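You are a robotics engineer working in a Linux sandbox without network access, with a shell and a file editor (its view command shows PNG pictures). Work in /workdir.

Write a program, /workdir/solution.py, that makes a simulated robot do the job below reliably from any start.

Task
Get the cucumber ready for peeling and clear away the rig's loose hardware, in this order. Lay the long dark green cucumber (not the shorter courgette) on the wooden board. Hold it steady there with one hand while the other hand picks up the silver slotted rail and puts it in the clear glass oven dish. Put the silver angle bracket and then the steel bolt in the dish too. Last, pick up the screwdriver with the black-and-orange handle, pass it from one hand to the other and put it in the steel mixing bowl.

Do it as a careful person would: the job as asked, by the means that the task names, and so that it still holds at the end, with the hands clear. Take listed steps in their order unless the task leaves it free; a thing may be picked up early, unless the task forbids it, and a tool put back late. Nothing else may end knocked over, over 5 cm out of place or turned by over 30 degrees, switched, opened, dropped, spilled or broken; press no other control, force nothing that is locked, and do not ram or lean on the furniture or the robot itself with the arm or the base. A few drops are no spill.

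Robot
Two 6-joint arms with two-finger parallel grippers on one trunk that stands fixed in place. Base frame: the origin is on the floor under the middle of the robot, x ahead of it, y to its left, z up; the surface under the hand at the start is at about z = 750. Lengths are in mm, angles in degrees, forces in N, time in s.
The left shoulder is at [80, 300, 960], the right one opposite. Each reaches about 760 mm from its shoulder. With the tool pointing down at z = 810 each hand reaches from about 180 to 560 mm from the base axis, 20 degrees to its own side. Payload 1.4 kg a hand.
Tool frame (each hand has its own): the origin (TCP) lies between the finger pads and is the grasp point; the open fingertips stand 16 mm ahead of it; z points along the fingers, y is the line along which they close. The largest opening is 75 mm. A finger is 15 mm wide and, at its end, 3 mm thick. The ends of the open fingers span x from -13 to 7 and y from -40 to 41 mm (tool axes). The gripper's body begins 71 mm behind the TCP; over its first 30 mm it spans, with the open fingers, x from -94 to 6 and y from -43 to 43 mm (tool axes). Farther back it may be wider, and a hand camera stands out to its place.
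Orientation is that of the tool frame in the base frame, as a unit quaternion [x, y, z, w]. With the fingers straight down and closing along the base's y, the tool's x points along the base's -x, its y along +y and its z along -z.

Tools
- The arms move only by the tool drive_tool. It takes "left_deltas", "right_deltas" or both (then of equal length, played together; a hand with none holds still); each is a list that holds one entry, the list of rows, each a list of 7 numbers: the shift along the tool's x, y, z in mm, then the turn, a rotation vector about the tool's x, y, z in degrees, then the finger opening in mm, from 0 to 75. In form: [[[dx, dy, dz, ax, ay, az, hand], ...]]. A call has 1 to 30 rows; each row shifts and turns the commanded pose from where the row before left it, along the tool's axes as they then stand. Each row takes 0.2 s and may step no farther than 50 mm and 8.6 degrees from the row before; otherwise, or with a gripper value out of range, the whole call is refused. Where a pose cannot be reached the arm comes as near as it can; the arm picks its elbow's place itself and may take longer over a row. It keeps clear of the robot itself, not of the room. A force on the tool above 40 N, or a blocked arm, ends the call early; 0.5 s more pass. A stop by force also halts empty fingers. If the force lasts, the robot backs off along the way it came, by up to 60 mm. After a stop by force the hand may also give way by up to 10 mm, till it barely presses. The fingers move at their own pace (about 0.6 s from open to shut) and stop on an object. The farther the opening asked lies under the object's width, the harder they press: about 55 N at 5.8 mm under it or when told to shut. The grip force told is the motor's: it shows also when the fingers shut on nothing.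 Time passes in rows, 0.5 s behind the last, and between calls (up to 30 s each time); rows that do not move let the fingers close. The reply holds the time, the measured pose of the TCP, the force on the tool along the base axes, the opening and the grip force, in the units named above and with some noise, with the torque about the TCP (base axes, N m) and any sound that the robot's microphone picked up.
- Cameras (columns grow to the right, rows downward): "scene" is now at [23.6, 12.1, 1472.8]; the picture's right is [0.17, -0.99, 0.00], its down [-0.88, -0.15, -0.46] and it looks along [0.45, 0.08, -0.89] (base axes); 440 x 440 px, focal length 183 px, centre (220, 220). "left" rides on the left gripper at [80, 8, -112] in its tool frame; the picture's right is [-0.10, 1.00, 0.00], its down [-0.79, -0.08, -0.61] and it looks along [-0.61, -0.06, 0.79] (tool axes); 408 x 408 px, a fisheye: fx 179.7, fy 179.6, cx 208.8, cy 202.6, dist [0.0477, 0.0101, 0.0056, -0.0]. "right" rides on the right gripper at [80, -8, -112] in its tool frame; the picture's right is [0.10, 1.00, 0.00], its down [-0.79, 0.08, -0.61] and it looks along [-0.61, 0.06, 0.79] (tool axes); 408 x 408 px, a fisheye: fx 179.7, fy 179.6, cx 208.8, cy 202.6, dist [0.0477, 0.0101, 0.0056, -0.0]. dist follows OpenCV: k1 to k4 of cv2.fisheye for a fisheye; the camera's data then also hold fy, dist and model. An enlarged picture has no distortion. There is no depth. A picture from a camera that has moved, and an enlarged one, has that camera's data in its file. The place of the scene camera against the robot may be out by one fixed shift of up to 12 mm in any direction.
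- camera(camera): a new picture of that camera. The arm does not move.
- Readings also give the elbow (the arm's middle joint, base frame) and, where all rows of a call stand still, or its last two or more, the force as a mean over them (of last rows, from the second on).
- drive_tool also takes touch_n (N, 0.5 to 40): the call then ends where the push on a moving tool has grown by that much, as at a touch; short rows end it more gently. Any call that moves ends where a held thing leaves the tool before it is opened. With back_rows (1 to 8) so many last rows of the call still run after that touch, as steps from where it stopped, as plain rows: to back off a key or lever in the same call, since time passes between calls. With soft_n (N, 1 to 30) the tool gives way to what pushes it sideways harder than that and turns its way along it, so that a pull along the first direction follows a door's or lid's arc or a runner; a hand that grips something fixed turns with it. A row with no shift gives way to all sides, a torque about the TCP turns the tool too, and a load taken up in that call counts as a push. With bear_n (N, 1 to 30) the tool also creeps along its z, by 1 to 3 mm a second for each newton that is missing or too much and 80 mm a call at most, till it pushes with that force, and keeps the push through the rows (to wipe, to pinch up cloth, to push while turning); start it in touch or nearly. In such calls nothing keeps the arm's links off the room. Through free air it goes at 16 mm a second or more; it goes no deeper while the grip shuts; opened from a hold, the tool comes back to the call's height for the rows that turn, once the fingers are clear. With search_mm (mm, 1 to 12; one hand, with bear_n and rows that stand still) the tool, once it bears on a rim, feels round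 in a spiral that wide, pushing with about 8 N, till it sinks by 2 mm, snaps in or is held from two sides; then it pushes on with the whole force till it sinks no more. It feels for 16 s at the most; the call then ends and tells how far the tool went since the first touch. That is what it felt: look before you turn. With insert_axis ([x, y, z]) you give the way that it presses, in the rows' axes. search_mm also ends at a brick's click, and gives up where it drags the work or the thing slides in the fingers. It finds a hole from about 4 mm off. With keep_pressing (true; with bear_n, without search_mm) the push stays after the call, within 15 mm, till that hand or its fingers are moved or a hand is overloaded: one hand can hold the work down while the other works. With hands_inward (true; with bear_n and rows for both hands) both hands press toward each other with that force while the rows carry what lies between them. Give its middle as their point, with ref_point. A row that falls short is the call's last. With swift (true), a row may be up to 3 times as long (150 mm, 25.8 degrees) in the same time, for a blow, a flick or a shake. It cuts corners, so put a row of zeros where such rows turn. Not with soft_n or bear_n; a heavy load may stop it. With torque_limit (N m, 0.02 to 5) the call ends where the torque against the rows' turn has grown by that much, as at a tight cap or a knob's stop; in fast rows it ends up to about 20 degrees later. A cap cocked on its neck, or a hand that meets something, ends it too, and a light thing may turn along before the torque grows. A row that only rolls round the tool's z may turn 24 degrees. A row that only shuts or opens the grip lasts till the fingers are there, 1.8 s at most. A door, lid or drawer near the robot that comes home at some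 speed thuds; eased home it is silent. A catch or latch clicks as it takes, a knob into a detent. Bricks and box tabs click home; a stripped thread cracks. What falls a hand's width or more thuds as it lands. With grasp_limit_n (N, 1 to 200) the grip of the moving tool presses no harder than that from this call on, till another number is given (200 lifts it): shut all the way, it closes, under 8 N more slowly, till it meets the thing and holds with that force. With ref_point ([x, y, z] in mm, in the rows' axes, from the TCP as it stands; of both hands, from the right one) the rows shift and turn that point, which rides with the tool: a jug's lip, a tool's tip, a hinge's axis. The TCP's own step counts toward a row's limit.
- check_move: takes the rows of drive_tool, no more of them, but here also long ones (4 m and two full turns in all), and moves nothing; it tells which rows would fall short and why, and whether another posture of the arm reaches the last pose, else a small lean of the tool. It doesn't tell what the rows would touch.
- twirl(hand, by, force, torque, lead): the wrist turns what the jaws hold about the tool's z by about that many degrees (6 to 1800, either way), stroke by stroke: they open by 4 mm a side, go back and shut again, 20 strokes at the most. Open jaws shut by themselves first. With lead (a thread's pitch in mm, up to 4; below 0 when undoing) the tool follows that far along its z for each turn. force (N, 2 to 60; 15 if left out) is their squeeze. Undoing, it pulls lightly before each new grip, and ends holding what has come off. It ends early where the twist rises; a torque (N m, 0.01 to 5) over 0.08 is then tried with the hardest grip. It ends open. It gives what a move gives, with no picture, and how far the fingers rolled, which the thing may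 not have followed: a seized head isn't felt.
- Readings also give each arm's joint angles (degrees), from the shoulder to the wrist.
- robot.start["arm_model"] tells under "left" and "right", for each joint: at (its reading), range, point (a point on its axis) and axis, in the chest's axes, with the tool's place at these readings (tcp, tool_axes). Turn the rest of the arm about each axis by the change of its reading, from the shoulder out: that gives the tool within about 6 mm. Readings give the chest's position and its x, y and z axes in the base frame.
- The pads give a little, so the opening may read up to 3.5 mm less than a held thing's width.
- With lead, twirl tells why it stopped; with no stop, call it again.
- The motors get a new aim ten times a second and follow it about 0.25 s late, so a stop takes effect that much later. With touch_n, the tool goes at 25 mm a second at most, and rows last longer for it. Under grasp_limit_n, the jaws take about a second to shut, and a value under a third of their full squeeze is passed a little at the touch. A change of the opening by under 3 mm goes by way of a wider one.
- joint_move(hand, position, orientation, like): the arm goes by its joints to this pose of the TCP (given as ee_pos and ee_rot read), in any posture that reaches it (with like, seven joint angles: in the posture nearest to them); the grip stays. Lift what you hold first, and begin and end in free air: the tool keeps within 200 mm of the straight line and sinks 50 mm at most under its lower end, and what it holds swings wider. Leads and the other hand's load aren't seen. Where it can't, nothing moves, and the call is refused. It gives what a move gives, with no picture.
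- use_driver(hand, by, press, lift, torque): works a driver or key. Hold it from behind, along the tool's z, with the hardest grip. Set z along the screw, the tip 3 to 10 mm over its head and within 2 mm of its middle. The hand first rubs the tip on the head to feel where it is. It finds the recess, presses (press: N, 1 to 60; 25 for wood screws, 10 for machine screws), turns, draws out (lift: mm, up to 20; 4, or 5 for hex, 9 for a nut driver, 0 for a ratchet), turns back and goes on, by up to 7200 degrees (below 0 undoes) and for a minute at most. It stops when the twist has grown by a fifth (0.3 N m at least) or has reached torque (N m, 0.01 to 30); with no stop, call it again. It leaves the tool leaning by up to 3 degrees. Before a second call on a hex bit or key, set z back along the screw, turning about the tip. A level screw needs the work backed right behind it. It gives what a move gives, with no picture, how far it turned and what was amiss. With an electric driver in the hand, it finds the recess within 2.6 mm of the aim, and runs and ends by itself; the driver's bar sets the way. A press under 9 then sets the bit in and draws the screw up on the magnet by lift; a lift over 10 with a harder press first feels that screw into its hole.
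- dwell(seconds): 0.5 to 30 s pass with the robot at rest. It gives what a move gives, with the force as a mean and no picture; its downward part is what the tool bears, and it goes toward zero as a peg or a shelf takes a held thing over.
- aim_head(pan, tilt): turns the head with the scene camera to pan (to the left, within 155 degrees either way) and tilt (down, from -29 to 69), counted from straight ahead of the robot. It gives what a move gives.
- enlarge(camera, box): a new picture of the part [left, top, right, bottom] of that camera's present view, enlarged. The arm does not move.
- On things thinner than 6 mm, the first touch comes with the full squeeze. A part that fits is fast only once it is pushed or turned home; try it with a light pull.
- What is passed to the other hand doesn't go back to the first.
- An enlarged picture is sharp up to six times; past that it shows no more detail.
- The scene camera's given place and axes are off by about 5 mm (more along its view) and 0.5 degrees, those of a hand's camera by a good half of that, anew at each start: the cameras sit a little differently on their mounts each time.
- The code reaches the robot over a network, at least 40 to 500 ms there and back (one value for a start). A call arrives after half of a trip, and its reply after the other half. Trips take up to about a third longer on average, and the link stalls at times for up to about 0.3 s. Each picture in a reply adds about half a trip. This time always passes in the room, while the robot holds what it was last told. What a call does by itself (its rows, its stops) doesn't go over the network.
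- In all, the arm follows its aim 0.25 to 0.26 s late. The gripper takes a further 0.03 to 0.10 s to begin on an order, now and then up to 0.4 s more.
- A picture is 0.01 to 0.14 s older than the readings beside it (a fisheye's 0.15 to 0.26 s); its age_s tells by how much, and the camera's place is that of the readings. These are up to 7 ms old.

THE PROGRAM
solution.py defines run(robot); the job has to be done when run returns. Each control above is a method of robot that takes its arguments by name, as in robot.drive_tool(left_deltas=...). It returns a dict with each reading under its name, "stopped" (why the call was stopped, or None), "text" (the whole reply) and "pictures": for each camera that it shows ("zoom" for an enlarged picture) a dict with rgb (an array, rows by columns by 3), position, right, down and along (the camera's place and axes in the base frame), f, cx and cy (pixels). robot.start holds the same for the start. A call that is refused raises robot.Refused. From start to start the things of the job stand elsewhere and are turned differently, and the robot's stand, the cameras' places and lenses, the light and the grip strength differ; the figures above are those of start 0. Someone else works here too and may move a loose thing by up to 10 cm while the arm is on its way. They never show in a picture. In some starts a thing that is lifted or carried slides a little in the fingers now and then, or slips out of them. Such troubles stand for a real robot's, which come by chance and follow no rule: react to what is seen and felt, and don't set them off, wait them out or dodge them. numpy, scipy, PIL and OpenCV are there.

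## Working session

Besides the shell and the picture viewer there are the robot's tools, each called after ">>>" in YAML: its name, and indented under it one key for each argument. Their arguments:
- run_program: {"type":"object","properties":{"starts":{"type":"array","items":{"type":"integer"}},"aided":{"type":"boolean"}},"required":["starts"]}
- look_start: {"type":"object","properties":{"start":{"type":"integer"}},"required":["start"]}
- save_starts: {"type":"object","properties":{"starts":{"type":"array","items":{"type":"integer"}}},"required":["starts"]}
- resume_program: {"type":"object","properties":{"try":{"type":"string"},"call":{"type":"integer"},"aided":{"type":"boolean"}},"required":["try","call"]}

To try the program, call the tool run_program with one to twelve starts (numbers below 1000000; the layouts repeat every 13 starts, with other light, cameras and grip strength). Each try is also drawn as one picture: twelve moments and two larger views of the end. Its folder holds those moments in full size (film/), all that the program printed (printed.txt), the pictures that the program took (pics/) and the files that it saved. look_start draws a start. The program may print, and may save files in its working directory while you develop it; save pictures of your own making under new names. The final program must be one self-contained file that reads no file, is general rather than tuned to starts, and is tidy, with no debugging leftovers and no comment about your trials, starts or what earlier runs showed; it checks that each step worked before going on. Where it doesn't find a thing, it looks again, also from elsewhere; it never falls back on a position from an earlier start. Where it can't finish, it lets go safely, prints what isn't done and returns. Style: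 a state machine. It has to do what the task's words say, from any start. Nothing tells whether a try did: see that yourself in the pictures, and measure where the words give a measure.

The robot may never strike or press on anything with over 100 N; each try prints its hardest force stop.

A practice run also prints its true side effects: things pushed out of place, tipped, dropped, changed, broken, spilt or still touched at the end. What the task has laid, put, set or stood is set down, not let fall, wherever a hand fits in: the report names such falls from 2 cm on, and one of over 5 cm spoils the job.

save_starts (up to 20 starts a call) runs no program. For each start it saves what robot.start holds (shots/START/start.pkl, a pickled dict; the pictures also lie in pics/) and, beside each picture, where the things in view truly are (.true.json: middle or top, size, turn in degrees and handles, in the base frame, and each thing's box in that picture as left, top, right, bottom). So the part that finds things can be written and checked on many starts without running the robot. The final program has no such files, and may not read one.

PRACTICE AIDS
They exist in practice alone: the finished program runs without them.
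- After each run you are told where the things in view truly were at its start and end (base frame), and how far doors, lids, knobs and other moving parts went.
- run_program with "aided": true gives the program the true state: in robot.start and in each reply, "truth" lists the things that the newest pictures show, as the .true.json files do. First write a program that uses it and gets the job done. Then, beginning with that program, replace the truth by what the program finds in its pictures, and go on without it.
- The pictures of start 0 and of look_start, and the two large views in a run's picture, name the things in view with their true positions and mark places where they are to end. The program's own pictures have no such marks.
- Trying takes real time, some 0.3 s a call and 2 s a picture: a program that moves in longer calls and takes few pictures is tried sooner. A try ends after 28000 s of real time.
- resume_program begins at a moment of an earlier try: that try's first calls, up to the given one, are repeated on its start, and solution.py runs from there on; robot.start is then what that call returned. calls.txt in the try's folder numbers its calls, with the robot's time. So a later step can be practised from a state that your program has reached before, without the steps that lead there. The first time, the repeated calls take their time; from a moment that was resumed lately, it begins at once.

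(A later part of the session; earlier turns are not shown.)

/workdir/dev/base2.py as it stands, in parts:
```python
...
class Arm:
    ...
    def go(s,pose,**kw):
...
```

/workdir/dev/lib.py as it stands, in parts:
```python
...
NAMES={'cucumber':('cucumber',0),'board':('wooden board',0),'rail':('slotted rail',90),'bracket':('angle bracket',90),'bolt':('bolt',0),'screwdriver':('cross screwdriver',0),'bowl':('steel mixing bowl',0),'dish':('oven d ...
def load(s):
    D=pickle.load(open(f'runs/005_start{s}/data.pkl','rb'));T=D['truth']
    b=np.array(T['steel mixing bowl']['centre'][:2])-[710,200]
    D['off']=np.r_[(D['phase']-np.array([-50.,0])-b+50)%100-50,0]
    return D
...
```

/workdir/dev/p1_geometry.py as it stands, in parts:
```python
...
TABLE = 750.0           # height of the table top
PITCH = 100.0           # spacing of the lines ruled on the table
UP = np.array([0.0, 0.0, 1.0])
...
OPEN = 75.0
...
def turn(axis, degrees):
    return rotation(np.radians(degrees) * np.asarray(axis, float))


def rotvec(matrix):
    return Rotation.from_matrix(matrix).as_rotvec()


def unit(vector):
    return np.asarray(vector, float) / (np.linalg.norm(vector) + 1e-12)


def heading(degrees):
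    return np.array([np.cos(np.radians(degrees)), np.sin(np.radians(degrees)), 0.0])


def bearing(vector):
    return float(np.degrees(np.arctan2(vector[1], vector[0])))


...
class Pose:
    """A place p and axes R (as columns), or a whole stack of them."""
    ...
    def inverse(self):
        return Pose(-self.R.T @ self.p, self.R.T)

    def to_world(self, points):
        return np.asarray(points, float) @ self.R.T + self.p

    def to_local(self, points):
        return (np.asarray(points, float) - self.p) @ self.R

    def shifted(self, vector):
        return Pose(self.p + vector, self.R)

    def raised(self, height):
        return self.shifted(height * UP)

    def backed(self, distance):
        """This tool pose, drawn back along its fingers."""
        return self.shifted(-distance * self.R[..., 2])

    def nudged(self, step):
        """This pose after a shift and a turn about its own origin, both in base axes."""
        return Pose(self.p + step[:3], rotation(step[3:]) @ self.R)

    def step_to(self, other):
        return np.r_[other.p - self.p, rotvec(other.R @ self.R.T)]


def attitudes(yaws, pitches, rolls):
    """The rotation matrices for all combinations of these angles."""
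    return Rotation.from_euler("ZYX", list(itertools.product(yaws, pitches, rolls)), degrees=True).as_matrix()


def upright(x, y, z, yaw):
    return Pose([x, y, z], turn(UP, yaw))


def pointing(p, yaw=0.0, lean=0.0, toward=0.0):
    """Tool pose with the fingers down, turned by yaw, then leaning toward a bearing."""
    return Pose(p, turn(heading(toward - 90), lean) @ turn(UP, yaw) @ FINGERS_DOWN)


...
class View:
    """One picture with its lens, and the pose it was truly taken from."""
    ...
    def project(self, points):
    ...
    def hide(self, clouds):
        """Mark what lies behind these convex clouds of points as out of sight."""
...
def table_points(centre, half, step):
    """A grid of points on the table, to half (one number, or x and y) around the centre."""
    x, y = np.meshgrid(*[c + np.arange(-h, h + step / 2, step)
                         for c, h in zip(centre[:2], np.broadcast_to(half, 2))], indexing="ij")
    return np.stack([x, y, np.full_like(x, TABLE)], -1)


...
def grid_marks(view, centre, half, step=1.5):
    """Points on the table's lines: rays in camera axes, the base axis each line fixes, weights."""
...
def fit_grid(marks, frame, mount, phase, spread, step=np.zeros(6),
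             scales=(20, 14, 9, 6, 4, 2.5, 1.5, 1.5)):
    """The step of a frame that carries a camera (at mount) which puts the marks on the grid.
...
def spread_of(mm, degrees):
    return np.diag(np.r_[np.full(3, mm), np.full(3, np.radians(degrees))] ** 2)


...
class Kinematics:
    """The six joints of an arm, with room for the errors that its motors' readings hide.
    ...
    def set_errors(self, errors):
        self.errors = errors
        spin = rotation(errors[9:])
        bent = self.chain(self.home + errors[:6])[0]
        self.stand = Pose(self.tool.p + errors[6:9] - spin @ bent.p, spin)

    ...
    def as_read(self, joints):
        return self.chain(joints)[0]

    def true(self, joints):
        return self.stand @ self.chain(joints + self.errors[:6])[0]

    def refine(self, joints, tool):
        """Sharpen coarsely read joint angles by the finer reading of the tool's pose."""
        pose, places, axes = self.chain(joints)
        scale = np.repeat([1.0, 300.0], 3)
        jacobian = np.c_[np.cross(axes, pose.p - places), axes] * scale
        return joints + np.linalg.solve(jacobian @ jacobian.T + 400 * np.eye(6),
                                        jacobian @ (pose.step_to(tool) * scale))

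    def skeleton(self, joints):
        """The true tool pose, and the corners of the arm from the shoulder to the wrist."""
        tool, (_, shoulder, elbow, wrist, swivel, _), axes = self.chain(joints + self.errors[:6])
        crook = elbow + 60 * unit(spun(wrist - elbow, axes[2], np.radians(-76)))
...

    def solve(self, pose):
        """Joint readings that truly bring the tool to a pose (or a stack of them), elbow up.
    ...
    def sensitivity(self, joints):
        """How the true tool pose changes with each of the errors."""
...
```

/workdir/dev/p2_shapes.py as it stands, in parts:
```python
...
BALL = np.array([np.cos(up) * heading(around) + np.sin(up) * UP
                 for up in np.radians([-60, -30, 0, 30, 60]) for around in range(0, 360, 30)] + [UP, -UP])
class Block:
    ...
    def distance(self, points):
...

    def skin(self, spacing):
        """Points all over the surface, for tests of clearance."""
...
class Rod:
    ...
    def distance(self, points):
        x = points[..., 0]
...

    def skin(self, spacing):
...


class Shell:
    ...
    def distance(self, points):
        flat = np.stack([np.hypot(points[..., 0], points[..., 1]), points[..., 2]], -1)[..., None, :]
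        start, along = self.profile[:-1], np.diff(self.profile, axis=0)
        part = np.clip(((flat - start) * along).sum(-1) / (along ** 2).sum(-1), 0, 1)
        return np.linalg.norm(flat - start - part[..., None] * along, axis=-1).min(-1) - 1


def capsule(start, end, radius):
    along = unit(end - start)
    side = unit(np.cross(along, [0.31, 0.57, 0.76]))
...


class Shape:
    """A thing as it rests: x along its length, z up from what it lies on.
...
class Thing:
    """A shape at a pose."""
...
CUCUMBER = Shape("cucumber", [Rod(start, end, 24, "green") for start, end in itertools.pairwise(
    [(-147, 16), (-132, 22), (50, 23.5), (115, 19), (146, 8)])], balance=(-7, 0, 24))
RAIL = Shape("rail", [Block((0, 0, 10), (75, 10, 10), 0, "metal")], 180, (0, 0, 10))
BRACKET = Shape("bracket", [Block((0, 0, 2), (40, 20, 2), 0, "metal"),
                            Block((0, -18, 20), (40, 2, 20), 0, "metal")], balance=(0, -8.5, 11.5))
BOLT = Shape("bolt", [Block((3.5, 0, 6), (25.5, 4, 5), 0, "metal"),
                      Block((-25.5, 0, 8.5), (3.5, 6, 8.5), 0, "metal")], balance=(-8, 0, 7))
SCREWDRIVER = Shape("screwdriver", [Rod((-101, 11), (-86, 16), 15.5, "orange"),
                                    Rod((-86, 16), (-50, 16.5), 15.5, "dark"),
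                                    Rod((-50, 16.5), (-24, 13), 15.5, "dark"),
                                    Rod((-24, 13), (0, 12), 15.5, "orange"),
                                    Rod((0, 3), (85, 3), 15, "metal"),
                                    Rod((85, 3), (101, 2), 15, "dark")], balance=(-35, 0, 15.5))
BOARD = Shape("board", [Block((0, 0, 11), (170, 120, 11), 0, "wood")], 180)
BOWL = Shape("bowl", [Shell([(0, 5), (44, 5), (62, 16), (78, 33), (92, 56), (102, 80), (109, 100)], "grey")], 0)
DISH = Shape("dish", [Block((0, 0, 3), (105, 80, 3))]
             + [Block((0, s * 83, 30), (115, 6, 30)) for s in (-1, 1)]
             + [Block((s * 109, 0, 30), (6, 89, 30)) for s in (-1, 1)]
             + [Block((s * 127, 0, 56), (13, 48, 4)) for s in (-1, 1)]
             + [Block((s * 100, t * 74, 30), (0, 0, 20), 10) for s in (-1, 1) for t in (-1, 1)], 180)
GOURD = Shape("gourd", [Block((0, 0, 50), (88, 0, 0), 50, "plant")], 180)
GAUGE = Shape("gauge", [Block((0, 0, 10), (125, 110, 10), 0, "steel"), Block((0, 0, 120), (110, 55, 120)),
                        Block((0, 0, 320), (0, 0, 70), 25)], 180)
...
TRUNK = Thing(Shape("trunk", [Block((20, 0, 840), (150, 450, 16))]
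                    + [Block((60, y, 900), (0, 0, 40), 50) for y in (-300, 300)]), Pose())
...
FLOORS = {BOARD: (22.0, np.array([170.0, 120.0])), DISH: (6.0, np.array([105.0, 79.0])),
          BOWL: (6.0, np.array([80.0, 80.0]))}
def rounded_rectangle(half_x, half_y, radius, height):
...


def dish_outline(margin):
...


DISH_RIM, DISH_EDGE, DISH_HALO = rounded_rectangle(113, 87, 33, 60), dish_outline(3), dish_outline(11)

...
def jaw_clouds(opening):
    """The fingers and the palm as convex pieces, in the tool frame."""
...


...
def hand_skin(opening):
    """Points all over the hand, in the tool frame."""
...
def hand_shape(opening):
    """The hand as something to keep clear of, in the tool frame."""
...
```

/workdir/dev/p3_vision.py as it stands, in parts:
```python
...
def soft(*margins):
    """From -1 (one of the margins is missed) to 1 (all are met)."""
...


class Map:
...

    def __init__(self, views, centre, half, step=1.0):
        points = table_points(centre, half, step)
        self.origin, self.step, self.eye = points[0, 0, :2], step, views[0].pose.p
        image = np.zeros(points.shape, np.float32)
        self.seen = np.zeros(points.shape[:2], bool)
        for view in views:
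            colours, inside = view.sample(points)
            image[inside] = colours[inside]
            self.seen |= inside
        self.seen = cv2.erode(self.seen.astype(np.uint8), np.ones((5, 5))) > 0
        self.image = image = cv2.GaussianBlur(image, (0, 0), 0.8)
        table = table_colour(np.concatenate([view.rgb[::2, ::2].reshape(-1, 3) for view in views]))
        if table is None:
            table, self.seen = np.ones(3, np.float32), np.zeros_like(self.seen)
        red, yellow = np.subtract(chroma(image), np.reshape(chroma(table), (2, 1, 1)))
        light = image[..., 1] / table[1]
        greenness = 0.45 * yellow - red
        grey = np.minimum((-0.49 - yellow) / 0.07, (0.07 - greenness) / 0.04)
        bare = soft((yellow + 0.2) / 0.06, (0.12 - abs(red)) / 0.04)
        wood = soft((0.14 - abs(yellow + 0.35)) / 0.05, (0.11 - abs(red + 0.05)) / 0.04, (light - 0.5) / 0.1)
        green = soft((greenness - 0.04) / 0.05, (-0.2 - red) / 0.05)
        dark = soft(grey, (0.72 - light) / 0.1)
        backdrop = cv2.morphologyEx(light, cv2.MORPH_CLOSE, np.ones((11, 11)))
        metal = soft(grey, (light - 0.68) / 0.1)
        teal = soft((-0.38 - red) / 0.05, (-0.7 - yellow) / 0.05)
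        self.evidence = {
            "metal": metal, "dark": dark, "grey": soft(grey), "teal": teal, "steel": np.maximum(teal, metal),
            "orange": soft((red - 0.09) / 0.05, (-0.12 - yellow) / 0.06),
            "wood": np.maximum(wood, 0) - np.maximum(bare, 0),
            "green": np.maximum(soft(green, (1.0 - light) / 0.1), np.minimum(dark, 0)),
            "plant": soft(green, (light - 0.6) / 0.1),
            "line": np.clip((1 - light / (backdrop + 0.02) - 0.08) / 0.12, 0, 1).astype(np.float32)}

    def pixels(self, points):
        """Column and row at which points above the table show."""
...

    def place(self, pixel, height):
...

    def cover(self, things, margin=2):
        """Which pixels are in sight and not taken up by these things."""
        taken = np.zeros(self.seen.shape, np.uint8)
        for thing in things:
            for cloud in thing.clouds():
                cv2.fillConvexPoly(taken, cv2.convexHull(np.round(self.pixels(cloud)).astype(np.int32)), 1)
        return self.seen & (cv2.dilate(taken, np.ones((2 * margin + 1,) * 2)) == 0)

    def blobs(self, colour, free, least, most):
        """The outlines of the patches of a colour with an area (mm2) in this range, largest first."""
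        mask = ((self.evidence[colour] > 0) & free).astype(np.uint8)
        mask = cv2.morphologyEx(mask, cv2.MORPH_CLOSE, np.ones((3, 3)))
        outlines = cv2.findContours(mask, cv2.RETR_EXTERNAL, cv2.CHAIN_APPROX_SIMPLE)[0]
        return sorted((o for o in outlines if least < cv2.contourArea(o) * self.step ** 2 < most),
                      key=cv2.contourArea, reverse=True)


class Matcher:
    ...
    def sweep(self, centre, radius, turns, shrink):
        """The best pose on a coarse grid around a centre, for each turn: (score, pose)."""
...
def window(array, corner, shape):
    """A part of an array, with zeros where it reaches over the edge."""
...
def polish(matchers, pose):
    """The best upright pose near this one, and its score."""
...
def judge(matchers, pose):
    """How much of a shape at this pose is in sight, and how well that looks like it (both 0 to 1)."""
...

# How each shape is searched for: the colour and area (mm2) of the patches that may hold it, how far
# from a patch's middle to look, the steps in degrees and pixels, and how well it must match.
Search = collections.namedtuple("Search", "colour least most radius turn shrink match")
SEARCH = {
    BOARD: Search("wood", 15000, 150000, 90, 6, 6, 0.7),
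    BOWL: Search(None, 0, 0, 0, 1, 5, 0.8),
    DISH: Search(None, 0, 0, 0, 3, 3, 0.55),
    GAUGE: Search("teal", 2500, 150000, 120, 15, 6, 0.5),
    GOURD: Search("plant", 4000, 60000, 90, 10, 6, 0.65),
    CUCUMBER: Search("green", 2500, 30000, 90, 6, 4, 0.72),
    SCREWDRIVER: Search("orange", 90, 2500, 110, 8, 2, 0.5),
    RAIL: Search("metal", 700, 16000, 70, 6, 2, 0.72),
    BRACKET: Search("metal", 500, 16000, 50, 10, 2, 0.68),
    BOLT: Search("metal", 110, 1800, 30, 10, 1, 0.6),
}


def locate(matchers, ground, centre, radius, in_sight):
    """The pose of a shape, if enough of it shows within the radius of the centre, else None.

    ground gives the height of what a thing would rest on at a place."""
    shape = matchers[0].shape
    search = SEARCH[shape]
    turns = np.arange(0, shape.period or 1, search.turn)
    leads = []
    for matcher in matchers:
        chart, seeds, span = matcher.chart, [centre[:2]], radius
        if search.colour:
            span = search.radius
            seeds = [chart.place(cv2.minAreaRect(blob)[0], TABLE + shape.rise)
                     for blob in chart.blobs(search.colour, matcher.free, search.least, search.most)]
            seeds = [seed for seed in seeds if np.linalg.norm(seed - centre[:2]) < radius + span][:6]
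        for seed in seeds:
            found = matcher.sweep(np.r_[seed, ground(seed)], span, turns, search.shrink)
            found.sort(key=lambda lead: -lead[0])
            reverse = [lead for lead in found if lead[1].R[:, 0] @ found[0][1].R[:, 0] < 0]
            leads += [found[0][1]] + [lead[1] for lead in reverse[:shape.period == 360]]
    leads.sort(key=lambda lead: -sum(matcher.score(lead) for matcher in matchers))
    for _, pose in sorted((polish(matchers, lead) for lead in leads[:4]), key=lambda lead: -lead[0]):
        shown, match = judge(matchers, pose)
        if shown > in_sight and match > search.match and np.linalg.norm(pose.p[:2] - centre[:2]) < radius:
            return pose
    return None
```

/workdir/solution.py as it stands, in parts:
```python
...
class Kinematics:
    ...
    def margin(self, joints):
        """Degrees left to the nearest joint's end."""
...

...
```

View /workdir/view/a.png

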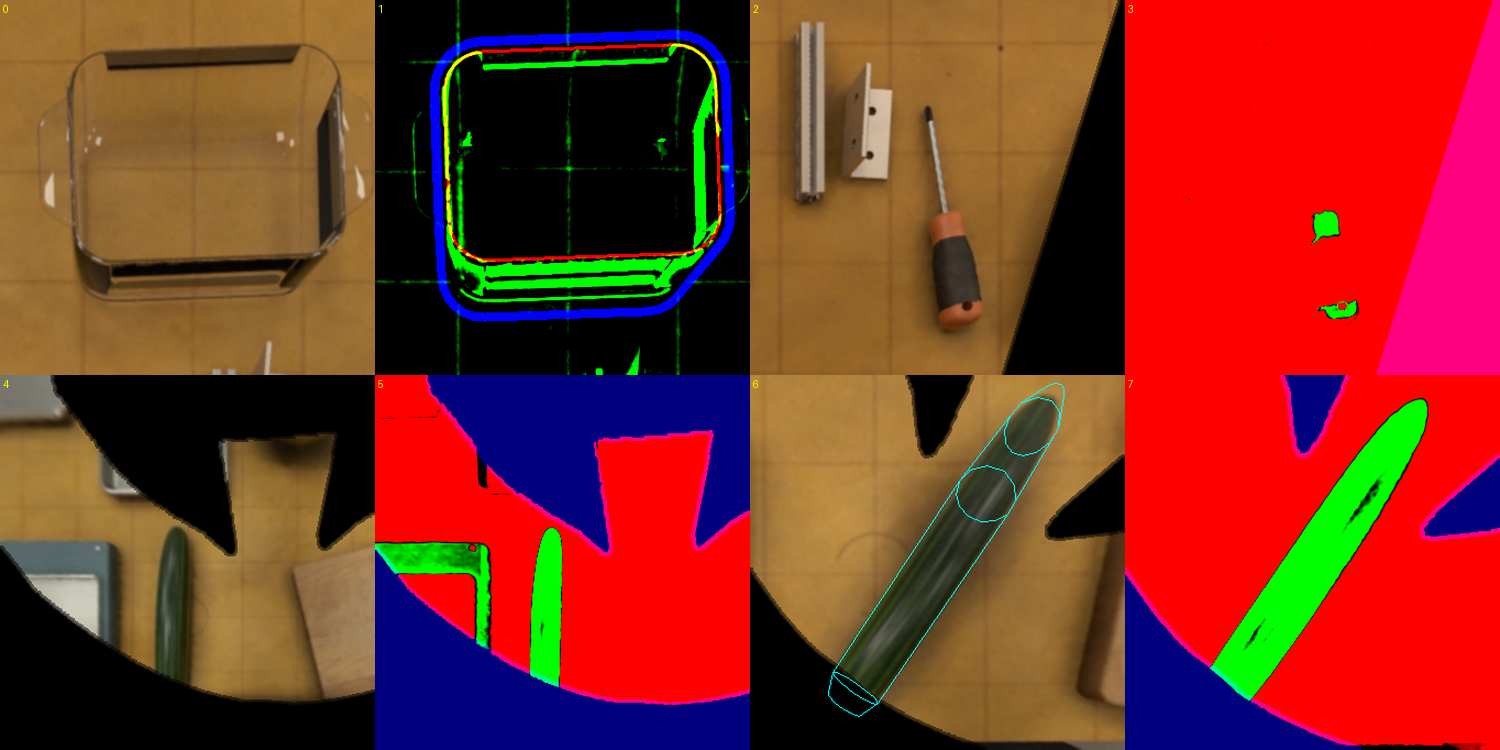

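```bash
cd /workdir && python - <<'E'
s=open('dev/p2_shapes.py').read()
s=s.replace('[(-147, 16), (-132, 22), (50, 23.5), (115, 19), (146, 8)]','[(-147, 16), (-132, 22), (50, 23), (110, 18), (142, 6)]')
s=s.replace('''        return np.linalg.norm(flat - start - part[..., None] * along, axis=-1).min(-1) - 1
''','''        return np.linalg.norm(flat - start - part[..., None] * along, axis=-1).min(-1) - 1

    def height(self, points):
        return np.interp(np.hypot(points[..., 0], points[..., 1]), *self.profile.T, right=0)
''')
s=s.replace('DISH_RIM, DISH_EDGE, DISH_HALO = rounded_rectangle(113, 87, 33, 60), dish_outline(3), dish_outline(11)','DISH_RIM, DISH_EDGE, DISH_HALO = rounded_rectangle(112.5, 86.5, 33, 60), dish_outline(2), dish_outline(9)')
open('dev/p2_shapes.py','w').write(s)
s=open('dev/p3_vision.py').read()
s=s.replace('def __init__(self, views, centre, half, step=1.0):','def __init__(self, views, centre, half, step=1.0, in_the_way=()):')
s=s.replace('''        self.image = image = cv2.GaussianBlur''','''        self.seen = self.cover(in_the_way, 5)
        self.image = image = cv2.GaussianBlur''')
s=s.replace('np.ones((11, 11)))','np.ones((35, 35)))')
s=s.replace('''            "green": np.maximum(soft(green, (1.0 - light) / 0.1), np.minimum(dark, 0)),''','''            "green": np.maximum(soft(green, -teal, (1.0 - light) / 0.1), np.minimum(dark, 0)),''')
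s=s.replace('''"line": np.clip((1 - light / (backdrop + 0.02) - 0.08) / 0.12, 0, 1)''','''"line": np.clip((0.86 - light / (np.minimum(backdrop, 1.1) + 0.02)) / 0.15, 0, 1)''')
s=s.replace('''                cv2.fillConvexPoly(taken, cv2.convexHull(np.round(self.pixels(cloud)).astype(np.int32)), 1)''','''                corners = np.round(self.pixels(cloud)).astype(np.int32)
                cv2.fillConvexPoly(taken, cv2.convexHull(corners), 1)''')
s=s.replace('''    def blobs(self,''','''    def shows(self, colour, point):
        corner = np.round(self.pixels(point)).astype(int) - 3
        return window((self.evidence[colour] > 0) & self.seen, corner, (7, 7)).mean() > 0.3

    def blobs(self,''')
a=s.index('def locate(')
s=s[:a]+'''def full_length(charts, pose):
    """Whether both ends of a cucumber at this pose show: the courgette is too short for that."""
    return all(any(chart.shows("green", pose.to_world([x, 0, 24])) for chart in charts) for x in (-128, 122))


def locate(matchers, ground, centre, radius, known=None):
    """The pose of a shape, if enough of it shows within the radius of the centre, else None.

    ground gives the height of what a thing would rest on at a place; known is its last pose."""
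    shape = matchers[0].shape
    search = SEARCH[shape]
    turns = np.arange(0, shape.period or 1, search.turn)
    leads = []
    for matcher in matchers:
        chart, seeds, span = matcher.chart, [centre[:2]], radius
        if search.colour:
            span = search.radius
            seeds = [chart.place(cv2.minAreaRect(blob)[0], TABLE + shape.rise)
                     for blob in chart.blobs(search.colour, matcher.free, search.least, search.most)]
            seeds = [seed for seed in seeds if np.linalg.norm(seed - centre[:2]) < radius + span][:8]
        for seed in seeds:
            found = matcher.sweep(np.r_[seed, ground(seed)], span, turns, search.shrink)
            found.sort(key=lambda lead: -lead[0])
            reverse = [lead for lead in found if lead[1].R[:, 0] @ found[0][1].R[:, 0] < 0]
            leads += [found[0][1]] + [lead[1] for lead in reverse[:shape.period == 360]]
    leads.sort(key=lambda lead: -judge(matchers, lead)[1])
    fits = [polish(matchers, lead) for lead in leads[:5]]
    if known:
        score, pose = polish(matchers, known)
        fits.append((1.04 * score, pose))
    for _, pose in sorted(fits, key=lambda fit: -fit[0]):
        in_sight, match = judge(matchers, pose)
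        if match < search.match or np.linalg.norm(pose.p[:2] - centre[:2]) > radius:
            continue
        if known and np.linalg.norm(pose.p - known.p) < 130:
            if in_sight > 0.3:
                return pose
        elif in_sight > search.sight and (shape is not CUCUMBER or full_length([m.chart for m in matchers], pose)):
            return pose
    return None
'''
a=s.index('# How each shape is searched for');b=s.index('def full_length')
s=s[:a]+'''# How each shape is searched for: the colour and area (mm2) of the patches that may hold it, how far
# from a patch's middle to look, the steps in degrees and pixels, how well it must match, and how
# much of it must be in sight where it was not seen before.
Search = collections.namedtuple("Search", "colour least most radius turn shrink match sight")
SEARCH = {
    BOARD: Search("wood", 15000, 150000, 90, 6, 6, 0.7, 0.6),
    BOWL: Search(None, 0, 0, 0, 1, 5, 0.8, 0.6),
    DISH: Search(None, 0, 0, 0, 3, 3, 0.6, 0.6),
    GAUGE: Search("teal", 2500, 150000, 120, 15, 6, 0.7, 0.35),
    GOURD: Search("plant", 4000, 60000, 90, 10, 6, 0.7, 0.35),
    CUCUMBER: Search("green", 2500, 30000, 90, 6, 4, 0.7, 0.6),
    SCREWDRIVER: Search("orange", 90, 2500, 110, 8, 2, 0.5, 0.8),
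    RAIL: Search("metal", 700, 16000, 70, 6, 2, 0.72, 0.75),
    BRACKET: Search("metal", 500, 16000, 50, 10, 2, 0.68, 0.6),
    BOLT: Search("metal", 110, 1800, 30, 10, 1, 0.55, 0.8),
}


'''+s[b:]
open('dev/p3_vision.py','w').write(s)
E
cat > dev/p4_robot.py <<'E'


# ---------------------------------------------------------------- the robot's head and arms

class Trouble(Exception):
    """A step did not go as meant."""


class Slipped(Trouble):
    """What a hand held has left it."""


class Head:
    """The scene camera, set right by the lines on the table."""

    TILES = [np.array([x, y, TABLE]) for x in (330, 650) for y in (-320, 0, 320)]

    def __init__(self, robot):
        self.robot, self.fix = robot, Pose()
        robot.aim_head(pan=0, tilt=60)
        self.whole = View(robot.camera(camera="scene")["pictures"]["scene"])
        self.phase = None

    def zoom(self, point, half=190):
        size = 2 * int(self.whole.focal[0] * half / self.whole.pose.to_local(point)[2])
        left, top = np.clip(self.whole.project(point) - size / 2, 0, self.whole.size - size).astype(int).tolist()
        reply = self.robot.enlarge(camera="scene", box=[left, top, left + size, top + size])
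        return self.corrected(View(reply["pictures"]["zoom"]))

    def corrected(self, view):
        view.pose = self.fix @ view.pose
        return view

    def overview(self):
        """Pictures of the whole table. The first ones also find the camera's tilt and the grid's phase."""
        views = [self.corrected(View(self.robot.camera(camera="scene")["pictures"]["scene"]))]
        views += [self.zoom(point) for point in self.TILES]
        if self.phase is None:
            found = [grid_marks(view, point, 260) for view, point in zip(views[1:], self.TILES)]
            rays, axis, weight = marks = [np.concatenate(part) for part in zip(*found)]
            pose = views[1].pose
            waves = weight[:, None] * np.exp(2j * np.pi * pose.to_world(rays) / PITCH)
            phase = np.array([np.angle(waves[axis == k, k].sum()) for k in (0, 1)]) * PITCH / 2 / np.pi
            step, _, _ = fit_grid(marks, pose, Pose(), phase, spread_of(30, 2))
            self.phase = phase - step[:2]
            self.fix = pose.nudged(np.r_[0, 0, step[2:]]) @ pose.inverse()
            views = [self.corrected(view) for view in views]
        return views


class Arm:
    """One arm with its hand and camera. All poses are true ones, as far as its pictures tell."""

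    # How far each joint's command must lead to overcome its friction.
    LEAD = np.radians([0.2, 0.45, 0.4, 0.35, 0.2, 0.25])
    DRIFT = np.diag(np.r_[np.zeros(6), 0.7, 0.7, 0.7, np.radians([0.1, 0.1, 0.1])] ** 2)

    def __init__(self, robot, name):
        self.robot, self.name, self.side = robot, name, 1 if name == "left" else -1
        self.model = Kinematics(robot.start["arm_model"][name], robot.start["chest position"])
        self.doubt = np.diag(np.r_[np.radians([0.6, 0.6, 0.6, 4, 4, 4]), 12, 12, 8, np.radians([0.8] * 3)] ** 2)
        self.opening, self.sense = OPEN, np.zeros(6)
        self.load = None        # the Thing that it holds, in the tool frame
        self.read(robot.start)
        self.mount = self.model.as_read(self.joints).inverse() @ View(robot.start["pictures"][name]).pose
        self.mount_known = False

    def read(self, reply):
        tool = Pose(reply[f"{self.name}_ee_pos"], Rotation.from_quat(reply[f"{self.name}_ee_rot"]).as_matrix())
        self.joints = self.model.refine(np.radians(reply[f"{self.name}_joint angles"])[Kinematics.JOINTS], tool)
        self.width = reply[f"{self.name}_width"]

    @property
    def pose(self):
        return self.model.true(self.joints)

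    def held(self):
        return Thing(self.load.shape, self.pose @ self.load.pose)

    def body(self, joints=None, opening=None):
        """The hand and the links as Things."""
        tool, corners = self.model.skeleton(self.joints if joints is None else joints)
        links = [capsule(start, end, 48) for start, end in itertools.pairwise(corners)]
        return [Thing(hand_shape(round(opening or self.width)), tool), Thing(Shape("arm", links), Pose())]

    def drive(self, rows, **options):
        rows = [[*map(float, row), float(self.opening)] for row in rows]
        reply = self.robot.drive_tool(**{f"{self.name}_deltas": [rows]}, **options)
        self.read(reply)
        return reply["stopped"]

    def grip(self, opening):
        """Open or shut the fingers; returns the width at which they stop."""
        if opening > 0:
            self.load = None
        self.opening = opening
        self.drive([np.zeros(6)] * 3)
        return self.width

    def check_load(self):
        if self.load and self.width < GRIPS[self.load.shape].least:
            name, self.load = self.load.shape.name, None
            raise Slipped(f"the {name} slipped out of the {self.name} hand")

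    def move(self, path, pace=32.0, touch=None):
        """Run smoothly through these joint positions, at up to pace mm a row.

        Returns whether a touch of that many newtons ended the move."""
        path = np.array([self.joints, *path])
        poses = [self.model.as_read(joints) for joints in path]
        steps = np.array([a.step_to(b) for a, b in itertools.pairwise(poses)])
        way = np.cumsum(np.r_[0, np.maximum(np.linalg.norm(steps[:, :3], axis=1),
                                            280 * np.linalg.norm(steps[:, 3:], axis=1))])
        count = int(1.6 * way[-1] / pace) + 1
        marks = way[-1] * (1 - np.cos(np.linspace(0, np.pi, count + 1))) / 2
        stages = np.array([np.interp(marks, way, column) for column in path.T]).T
        rows, aim, turned = [], self.model.as_read(self.joints + self.LEAD * self.sense), self.joints
        for joints in stages[1:]:
            moving = abs(joints - turned) > 0.0015
            self.sense = np.where(moving, np.sign(joints - turned), self.sense)
            turned = np.where(moving, joints, turned)
            last, aim = aim, self.model.as_read(joints + self.LEAD * self.sense)
            step = last.inverse() @ aim
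            rows.append(np.r_[step.p, np.degrees(rotvec(step.R))])
        rows.append(np.zeros(6))
        for first in range(0, len(rows), 30):
            stopped = self.drive(rows[first:first + 30], **({"touch_n": touch} if touch else {}))
            if stopped:
                self.grip(self.opening)
            self.check_load()
            if stopped and not touch:
                raise Trouble(f"the {self.name} arm was stopped: {stopped}")
            if stopped:
                return True
        return False

    def line(self, start, goal):
        """Joint positions along the straight way between two poses, or None if it is out of reach."""
        step = start.step_to(goal)
        parts = np.linspace(0, 1, 2 + int(np.linalg.norm(step[:3]) / 12))[1:, None] * step
        joints, room = self.model.solve(
            Pose(start.p + parts[:, :3], Rotation.from_rotvec(parts[:, 3:]).as_matrix() @ start.R))
        return joints if room.min() > -1 else None

    def glide(self, goal, pace=16.0, touch=None):
        path = self.line(self.pose, goal)
        if path is None:
            raise Trouble(f"the {self.name} arm cannot reach where it should go")
        return self.move(path, pace, touch)

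    def feel_way(self, goal, force=9.0):
        """Go straight to the goal, stopping at what stands in the way. Returns the distance left."""
        left = np.linalg.norm(goal.p - self.pose.p)
        while self.glide(goal, 10, force):
            before, left = left, np.linalg.norm(goal.p - self.pose.p)
            if left < 3 or before - left < 4:
                return left
        return 0.0

    def settle(self, goal, within=1.5, tries=5):
        """Take out what is left between the tool and the goal."""
        for _ in range(tries):
            miss = self.pose.step_to(goal)
            if np.linalg.norm(miss[:3]) < within and np.linalg.norm(miss[3:]) < 0.025:
                break
            self.glide(goal)

    def look(self, phase):
        """A picture from the hand. The table's lines in it correct the model of the arm."""
        view = View(self.robot.camera(camera=self.name)["pictures"][self.name])
        self.doubt = self.doubt + self.DRIFT
        pose, step = self.pose, np.zeros(6)
        for scales in ((20, 14, 9, 6, 4, 2.5, 1.5, 1.5), (4, 2.5, 1.5, 1.5)):
            view.pose = pose.nudged(step) @ self.mount
            marks = grid_marks(view, 0.6 * view.pose.p + 0.4 * pose.p, 330)
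            step, spread, good = fit_grid(marks, pose, self.mount, phase, spread_of(12, 4), step, scales)
        if min((good & (marks[1] == axis)).sum() for axis in (0, 1)) > 35 and good.mean() > 0.5:
            effect = self.model.sensitivity(self.joints)
            gain = self.doubt @ effect.T @ np.linalg.inv(effect @ self.doubt @ effect.T + spread + spread_of(0.3, 0.08))
            self.model.set_errors(self.model.errors + gain @ step)
            self.doubt = self.doubt - gain @ effect @ self.doubt
        return self.placed(view)

    def zoom(self, point, half=100):
        """An enlarged picture of what lies around a point."""
        aim = self.mount.to_local(self.pose.to_local(point))
        pixel = np.array([204, 204]) + 180 * np.arctan2(np.hypot(*aim[:2]), aim[2]) * unit(aim[:2])
        left, top = np.clip(pixel - half, 50, 358 - 2 * half).astype(int).tolist()
        reply = self.robot.enlarge(camera=self.name, box=[left, top, left + 2 * half, top + 2 * half])
        return self.placed(View(reply["pictures"]["zoom"]))

    def placed(self, view):
        view.pose = self.pose @ self.mount
        view.hide([self.pose.to_world(cloud) for cloud in jaw_clouds(self.width)])
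        return view

    def find_fingertips(self):
        """Learn where the camera sits on the hand from where the open fingertips show."""
        view = View(self.robot.enlarge(camera=self.name, box=[140, 130, 280, 270])["pictures"]["zoom"])
        view.pose = self.mount
        tips = np.array([(2.0, side * (self.width / 2 + 1.2), 16.0) for side in (-1, 1)])
        red, rows = cv2.GaussianBlur(view.rgb[..., 0], (0, 0), 0.8), []
        for tip in tips:
            corner = view.project(tip).astype(int) - 32
            patch = window(red, corner, (64, 64))
            ground, finger = np.median(patch[:6]), np.percentile(patch[-8:], 8)
            dark = (patch < (ground + finger) / 2).astype(np.uint8)
            _, labels, stats, _ = cv2.connectedComponentsWithStats(dark)
            label = np.bincount(labels[-1], dark[-1]).argmax()
            top = stats[label, cv2.CC_STAT_TOP]
            columns = np.nonzero(labels[top:top + 3] == label)[1]
            if ground < 1.8 * finger or not 6 < top < 56 or np.ptp(columns) > 12:
                return
            ray = unit(view.rays(corner + [columns.mean(), top - 0.5]))
            rows.append(np.eye(3) - np.outer(ray, ray))
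        eye = np.linalg.solve(sum(rows) + 0.02 * np.eye(3),
                              sum(row @ tip for row, tip in zip(rows, tips)) + 0.02 * self.mount.p)
        if np.linalg.norm(eye - self.mount.p) < 9:
            self.mount, self.mount_known = Pose(eye, self.mount.R), True
E
cat > dev/p5_planning.py <<'E'


# ---------------------------------------------------------------- planning

# Where a thing may be gripped: places along it, the line's y, the fingertips' height over what it
# lies on, the openings to come down with, and the widths that tell of a good grip.
Grip = collections.namedtuple("Grip", "spots y tips openings least most")
GRIPS = {
    CUCUMBER: Grip((-7, -37, 23), 0, 6, (75, 64), 30, 56),
    RAIL: Grip((0, -25, 25, -46, 46, -54, 54, -62, 62), 0, 2.5, (44, 32), 12, 30),
    BRACKET: Grip((0, -22, 22), -18, 13, (34, 20), 0.5, 9),
    BOLT: Grip((-2, 8, 18), 0, 0.8, (36, 24), 4, 22),
    SCREWDRIVER: Grip((-68,), 0, 2.5, (60, 46), 2.5, 38),
}
COLLAR = np.array([-10.0, 0.0, 15.5])       # where the screwdriver is taken over

# How a thing may be set down: the turns, pitches and rolls it may have against what it goes on,
# how far (x and y) from the middle of that, and what each mm from the middle costs.
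Lay = collections.namedtuple("Lay", "yaws pitches rolls spread centring")
AROUND, ROLLS = range(0, 360, 15), range(-45, 46, 9)
LAYS = {
    CUCUMBER: Lay((0, 180, -8, 8, 172, 188), (0, -3, 3), (0, -10, 10, -20, 20), (15, 50), 0.12),
    RAIL: Lay([k + a for k in (0, 180) for a in (0, -10, 10, -22, 22)], (0, -6, 6), ROLLS[1:-1], (30, 60), 0),
    BRACKET: Lay(AROUND, (0, -10, 10), ROLLS[1:-1], (75, 55), 0.01),
    BOLT: Lay(AROUND, (0, -15, 15), ROLLS, (80, 60), 0.01),
    SCREWDRIVER: Lay(AROUND, (-22, -28, -34), ROLLS, (50, 50), 0),
}


def strain(room):
    """What it costs to work with so few degrees left to a joint's end."""
    return np.where(room > 4, np.maximum(18 - room, 0) * 0.6, np.inf)


def clearance(points, obstacles):
    return min([40.0] + [thing.distance(points).min() for thing in obstacles])


def grasps(arm, thing, obstacles):
    """The ways to grip a thing as it lies, best first: (cost, tool pose in the thing's frame, opening)."""
    grip, found = GRIPS[thing.shape], []
    for spot, flip, lean in itertools.product(grip.spots, (0, 180), (0, 12, 24, 36, -12, -24)):
        tool = pointing([spot, grip.y, 0], flip, lean, flip)
        tool = tool.raised(grip.tips - tool.to_world(hand_skin(40))[:, 2].min())
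        pose = thing.pose @ tool
        effort = strain(arm.model.solve(pose.shifted(np.outer([0, 70], UP)))[1].min())
        if effort == np.inf:
            continue
        effort += 0.06 * abs(lean) + 0.1 * abs(spot - thing.shape.balance[0])
        options = []
        for rank, opening in enumerate(grip.openings):
            points = pose.to_world(hand_skin(opening))
            gap = clearance(np.r_[points, points + 25 * UP], obstacles)
            if gap > 1:
                options.append((effort + 3 * rank + 2.5 * max(9 - gap, 0), tool, opening))
        found += sorted(options, key=lambda option: option[0])[:1]
    return sorted(found, key=lambda option: option[0])


class Relief:
    """The heights of all that stands around a place, each thing widened by a safe margin."""

    STEP, HALF = 2.0, 420

    def __init__(self, centre, obstacles, margin=7):
        points = table_points(centre, self.HALF, self.STEP)
        self.origin, field = points[0, 0, :2], points[..., 2].astype(np.float32)
        for thing in obstacles:
            for block, cloud in zip(thing.shape.blocks, thing.clouds()):
                layer = np.zeros_like(field)
                if isinstance(block, Shell):
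                    layer[:] = TABLE + block.height(points - thing.pose.p)
                else:
                    cells = np.round((cloud[:, :2] - self.origin) / self.STEP)[:, ::-1].astype(np.int32)
                    cv2.fillConvexPoly(layer, cv2.convexHull(cells), float(cloud[:, 2].max()))
                field = np.maximum(field, layer)
        size = 2 * round(margin / self.STEP) + 1
        self.field = cv2.dilate(field, cv2.getStructuringElement(cv2.MORPH_ELLIPSE, (size, size)))

    def landing(self, places, points):
        """How high the origin of a set of points stands when they come down over each of the places."""
        cells = np.round((places[:, None, :2] + points[:, :2] - self.origin) / self.STEP).astype(int)
        cells = cells.clip(0, len(self.field) - 1)
        return (self.field[cells[..., 0], cells[..., 1]] - points[:, 2]).max(1)


def placement(arm, shape, tool, opening, host, relief):
    """The best way to set down a thing that is gripped so: (cost, tool pose, mm that it would drop).

    tool is the tool's pose in the thing's frame, opening how far the fingers open to let go."""
    lay = LAYS[shape]
    offsets = np.array([(x, y, 0) for x, y in itertools.product(
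        *[np.linspace(-s, s, 2 * round(s / 10) + 1) for s in lay.spread])])
    places = host.pose.to_world(offsets)
    floor = TABLE + FLOORS[host.shape][0]
    turns = host.pose.R @ attitudes(lay.yaws, lay.pitches, lay.rolls)
    turns = turns[(turns @ tool.R)[:, 2, 2] < -0.55]
    tools = Pose(places[:, None] + (floor - TABLE + 10) * UP, turns) @ tool
    turns = turns[arm.model.solve(tools)[1].max(0) > 4]
    hand = tool.to_world(hand_skin(opening))
    best = (np.inf, None, 0.0)
    for spin in turns:
        points = np.r_[shape.skin @ spin.T, hand @ spin.T - 2 * UP]
        heights = relief.landing(places, points[points[:, 2] < 150])
        drop = heights + (spin @ shape.balance)[2] - floor - shape.balance[2]
        cost = drop + lay.centring * np.linalg.norm(offsets, axis=1) - 12 * (spin @ tool.R)[2, 2] * -1 + 12
        if cost.min() < best[0]:
            poses = Pose(np.c_[places[:, :2], heights], spin) @ tool
            cost += strain(arm.model.solve(poses.shifted(np.outer([0, 80], UP)[:, None]))[1].min(0))
            k = cost.argmin()
            if cost[k] < best[0]:
                best = (cost[k], poses[k], drop[k])
    return best


def sweep_clearance(arm, path, obstacles):
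    """For each of these joint positions, how near the hand, its load and the forearm come to anything."""
    shell = hand_skin(round(arm.width))
    if arm.load:
        shell = np.r_[shell, arm.load.skin()]
    clouds = []
    for joints in path:
        tool, corners = arm.model.skeleton(joints)
        spine = np.r_[np.linspace(corners[2], corners[3], 6), corners[4:]]
        clouds.append(np.r_[tool.to_world(shell), (spine[:, None] + 46 * BALL[::3]).reshape(-1, 3)])
    clouds = np.array(clouds)
    return np.min([clouds[..., 2].min(1) - TABLE] + [thing.distance(clouds).min(1) for thing in obstacles], axis=0)


def route(arm, goal, obstacles, wanted=22.0):
    """Legs (each a list of joint positions) that lift the hand clear, take it across and down to the goal."""
    shell = np.r_[hand_skin(round(arm.width)), arm.load.skin() if arm.load else np.zeros((0, 3))]

    def aloft(pose, level, outward):
        """The pose with its lowest point at a level, leaning outward if it is not to be reached else."""
        rise = max(level - pose.to_world(shell)[:, 2].min(), 0)
        away = bearing(pose.p - arm.model.points[0])
        for lean in (0, 12, 24):
            lifted = Pose(pose.p + [outward, 0, rise], turn(heading(away - 90), lean) @ pose.R)
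            if arm.model.solve(lifted)[1] > 1:
                return lifted
        return pose

    start, best = arm.pose, (-np.inf, None)
    for level, outward in itertools.product(TABLE + np.array([30, 55, 85, 125, 160, 200]), (0, 45)):
        first, last = aloft(start, level, outward), aloft(goal, level, 0)
        up, down = arm.line(start, first), arm.line(last, goal)
        over, room = arm.model.solve(last)
        if up is None or down is None or room < 0:
            continue
        across = np.linspace(up[-1], over, 3 + int(np.degrees(abs(over - up[-1]).max()) / 3))[1:]
        gaps = [sweep_clearance(arm, leg, obstacles) for leg in ([arm.joints, *up], across, down)]
        spare = min(gaps[0].min() - min(gaps[0][0] - 3, 8), gaps[1].min() - wanted,
                    gaps[2].min() - min(gaps[2][-1] - 3, 8))
        legs = [leg for leg, length in ((up, first.p - start.p), (across, 9), (down, last.p - goal.p))
                if np.linalg.norm(length) > 3]
        if spare > 0:
            return legs
        best = max(best, (spare, legs), key=lambda option: option[0])
    if best[0] < -14:
        raise Trouble(f"no clear way for the {arm.name} arm")
    return best[1]


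def takeovers():
    """The tool poses, in the screwdriver's frame, with which its collar may be gripped from above."""
    return [pointing(COLLAR + 2 * UP, flip, lean, flip) for flip in (0, 180) for lean in (0, 15, 30, -15)]


def meeting(giver, taker, onward, obstacles):
    """Where to pass the screwdriver: the giver's pose, and the taker's pose in the screwdriver's frame.

    onward holds, for each of the takeovers, what it costs to go on from it."""
    hold = giver.load.pose.inverse()
    spots = np.array([(x, y, z) for x in (330, 400) for y in (-120, -40, 40, 120, 200) for z in (850, 890)], float)
    turns = attitudes(range(0, 360, 20), (0, -20, 20, -40, 40), range(0, 360, 20))
    turns = turns[(turns @ hold.R)[:, 2, 2] < -0.15]
    drivers = Pose(spots[:, None] - turns @ COLLAR, turns)
    giving, room = giver.model.solve(drivers @ hold)
    fit = room > 12
    drivers, giving = drivers[fit], giving[fit]
    base = strain(room[fit]) + 0.06 * (drivers.p[:, 2] - 830) + 12 * abs(drivers.R[:, 2, 0])
    giver_hand, options = Thing(hand_shape(round(giver.width)), hold), []
    for (tool, ahead), roll in itertools.product(zip(takeovers(), onward), (110, 135, 160, -160, -135, -110)):
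        spin = turn([1, 0, 0], roll)
        take = Pose(COLLAR - spin @ COLLAR, spin) @ tool
        gap = giver_hand.distance(take.to_world(hand_skin(60))).min()
        if gap > 12 and ahead < np.inf:
            taking, room = taker.model.solve(drivers @ take)
            room = np.minimum(room, taker.model.solve(drivers @ take.backed(70))[1])
            cost = base + ahead + strain(room) + max(25 - gap, 0) + 14 * (drivers.R @ take.R)[:, 2, 2].clip(-1, 1)
            cost += 8 * (drivers.R @ hold.R)[:, 2, 2]
            options += [(cost[k], k, take, taking[k]) for k in np.argsort(cost)[:60] if cost[k] < np.inf]
    for _, k, take, taking in sorted(options, key=lambda option: option[0])[:400]:
        others = obstacles + giver.body(giving[k])[1:]
        waiting = taker.model.solve(drivers[k] @ take.backed(70))[0]
        if min(sweep_clearance(giver, [giving[k]], obstacles + taker.body(taking)[1:]).min(),
               sweep_clearance(taker, [taking, waiting], others).min()) > 24:
            return drivers[k] @ hold, take
    raise Trouble("no place where both hands can meet")
E
sed -i 's/ - 12 \* (spin @ tool.R)\[2, 2\] \* -1 + 12/ + 12 * (1 + (spin @ tool.R)[2, 2])/' dev/p5_planning.py
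cat > dev/b1.py <<'E'
import sys,json; sys.path.insert(0,'dev')
from lib import *
NAMES.update(gourd=('bottle gourd',0),gauge=('sizing gauge',90))
class R: pass
def setup(s):
    T={}
    for k in (s,s+13):
      for f in glob.glob(f'shots/{k}/pics/*.true.json'):
        j=json.load(open(f)); j=j if isinstance(j,list) else j['things']
        for t in j: T.setdefault(t['name'],t)
    r=R();r.start=pickle.load(open(f'shots/{s}/start.pkl','rb'))
    th={globals()[n.upper()]:Thing(globals()[n.upper()],upright(*T[v[0]]['centre'][:2],750,T[v[0]]['yaw']+v[1])) for n,v in NAMES.items() if v[0] in T}
    return Arm(r,'left'),Arm(r,'right'),th
def desc(p):
    z=p.R[:,2];return f'{p.p.round()} lean{np.degrees(np.arccos(-z[2])):.0f} yaw{bearing(-p.R[:,0]):.0f}'
if __name__=='__main__':
  for s in map(int,sys.argv[1:]):
    L,Rr,th=setup(s);print('==',s)
    for sh,A,host in ((CUCUMBER,L,BOARD),(RAIL,Rr,DISH),(BRACKET,Rr,DISH),(BOLT,Rr,DISH),(SCREWDRIVER,Rr,BOWL)):
        t0=time.time();t=th.pop(sh);obs=list(th.values())+[TRUNK]
        G=grasps(A,t,obs);rel=Relief(th[host].pose.p,obs)
        if not G: print(sh.name,'NO GRASP');continue
        if sh is SCREWDRIVER:
            on=[placement(L,sh,k,44,th[host],rel) for k in takeovers()];print('  onward',[round(o[0]) if o[1] else None for o in on],[round(o[2]) for o in on])
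            A.load=Thing(sh,G[0][1].inverse());A.width=32;L.width=60
            p,take=meeting(A,L,[o[0] for o in on],obs);d=p@A.load.pose
            print('  screw',round(G[0][0]),desc(t.pose@G[0][1]),'| R',desc(p),'| L',desc(d@take),'sd',d.R[:,0],round(time.time()-t0,1));continue
        best=(np.inf,)
        for c,tool,op in G:
            if c>best[0]: break
            pc,pp,drop=placement(A,sh,tool,{CUCUMBER:70,RAIL:34,BRACKET:20,BOLT:26}[sh],th[host],rel)
            if c+pc<best[0]: best=(c+pc,c,tool,op,pp,drop)
        if len(best)==1: print(sh.name,'NO PLACE');continue
        _,c,tool,op,pp,drop=best;o=pp@tool.inverse();th[sh]=Thing(sh,upright(*o.p[:2],750+FLOORS[host][0],bearing(o.R[:,0])))
        print(' ',sh.name[:5],len(G),f'c{c:.0f} x{tool.p[0]:.0f} op{op}',desc(t.pose@tool),'->',desc(pp),f'drop{drop:.0f} tot{best[0]:.0f} at',th[host].pose.to_local(o.p)[:2].round(),round(time.time()-t0,1))
E
python dev/b1.py 0 3 5 6 2>&1 | tail -40
```

```text
== 0
  cucum 18 c1 x-7 op75 [325. 361. 772.] lean12 yaw39 -> [463.  20. 793.] lean12 yaw-0 drop-1 tot-0 at [0. 0.] 0.2
  rail 20 c11 x-46 op44 [ 527. -222.  768.] lean24 yaw-0 -> [ 675. -220.  781.] lean36 yaw97 drop8 tot21 at [0. 0.] 5.1
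  brack 13 c0 x0 op34 [ 480. -235.  779.] lean0 yaw-0 -> [ 651. -222.  803.] lean27 yaw-84 drop15 tot17 at [47. 28.] 12.2
  bolt 16 c4 x18 op36 [ 326. -157.  767.] lean24 yaw35 -> [ 722. -333.  784.] lean43 yaw98 drop7 tot16 at [-60. -50.] 14.1
  onward [43, 47, 52, 44, 53, 48, 44, 98] [38, 43, 46, 40, 40, 37, 38, 94]
  screw 4 [ 518. -330.  769.] lean12 yaw-0 | R [ 385. -103.  852.] lean61 yaw10 | L [ 329. -119.  851.] lean50 yaw-160 sd [-0.9 -0.3 -0. ] 3.7
== 3
  cucum 19 c0 x-7 op75 [355. 347. 772.] lean0 yaw-34 -> [372.  70. 793.] lean0 yaw-13 drop-1 tot-1 at [0. 0.] 0.1
  rail 20 c5 x25 op44 [ 456. -222.  767.] lean36 yaw-0 -> [ 718. -202.  786.] lean45 yaw92 drop12 tot21 at [ 10. -30.] 3.5
  brack 11 c2 x0 op34 [ 525. -251.  778.] lean36 yaw-5 -> [ 687. -136.  798.] lean44 yaw-46 drop12 tot18 at [56. 18.] 7.3
  bolt 30 c3 x-2 op36 [ 421. -168.  766.] lean36 yaw-51 -> [ 690. -169.  779.] lean52 yaw9 drop6 tot14 at [30. 10.] 19.2
  onward [43, 47, 52, 44, 53, 48, 44, 98] [38, 43, 46, 40, 40, 37, 38, 94]
  screw 3 [ 405. -332.  768.] lean0 yaw-17 | R [ 385. -103.  852.] lean60 yaw20 | L [ 329. -119.  851.] lean50 yaw-160 sd [-0.9 -0.3 -0. ] 3.4
== 5
  cucum 21 c1 x-7 op75 [333. 258. 772.] lean24 yaw41 -> [463. -30. 793.] lean24 yaw-0 drop-1 tot1 at [0. 0.] 0.2
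  rail 15 c7 x62 op44 [ 419. -272.  769.] lean12 yaw-0 -> [ 667. -309.  781.] lean29 yaw-98 drop8 tot16 at [-10. -10.] 1.7
  brack 12 c0 x0 op34 [ 503. -303.  779.] lean0 yaw-8 -> [ 639. -360.  799.] lean27 yaw-92 drop12 tot14 at [-0. 27.] 10.9
  bolt 15 c2 x-2 op36 [ 420. -215.  767.] lean24 yaw-15 -> [ 628. -431.  783.] lean47 yaw-4 drop10 tot17 at [-80.  30.] 17.6
  onward [44, 47, 52, 46, 57, 51, 59, 101] [40, 43, 47, 41, 47, 40, 52, 92]
  screw 4 [ 518. -380.  769.] lean12 yaw-0 | R [ 385. -103.  852.] lean61 yaw10 | L [ 329. -119.  851.] lean50 yaw-160 sd [-0.9 -0.3 -0. ] 5.0
== 6
  cucum 14 c0 x-7 op75 [295. 461. 772.] lean0 yaw-2 -> [305.  77. 793.] lean0 yaw-76 drop-1 tot-1 at [0. 0.] 0.1
  rail 25 c8 x-54 op44 [ 485. -172.  769.] lean12 yaw-0 -> [ 627. -255.  780.] lean22 yaw-81 drop5 tot14 at [20. 20.] 4.7
  brack 14 c1 x0 op34 [ 430. -185.  779.] lean12 yaw-0 -> [ 658. -199.  783.] lean29 yaw87 drop4 tot7 at [ 28. -46.] 19.5
  bolt 14 c3 x18 op36 [ 290. -177.  767.] lean12 yaw26 -> [ 672. -295.  785.] lean26 yaw101 drop7 tot12 at [-50. -50.] 12.7
  onward [34, 44, 49, 35, 41, 37, 32, 53] [31, 41, 44, 33, 35, 35, 31, 43]
  screw 4 [ 473. -294.  769.] lean12 yaw-12 | R [ 454. -143.  852.] lean61 yaw-30 | L [ 401. -119.  851.] lean56 yaw4 sd [-0.9  0.3 -0. ] 5.9
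```

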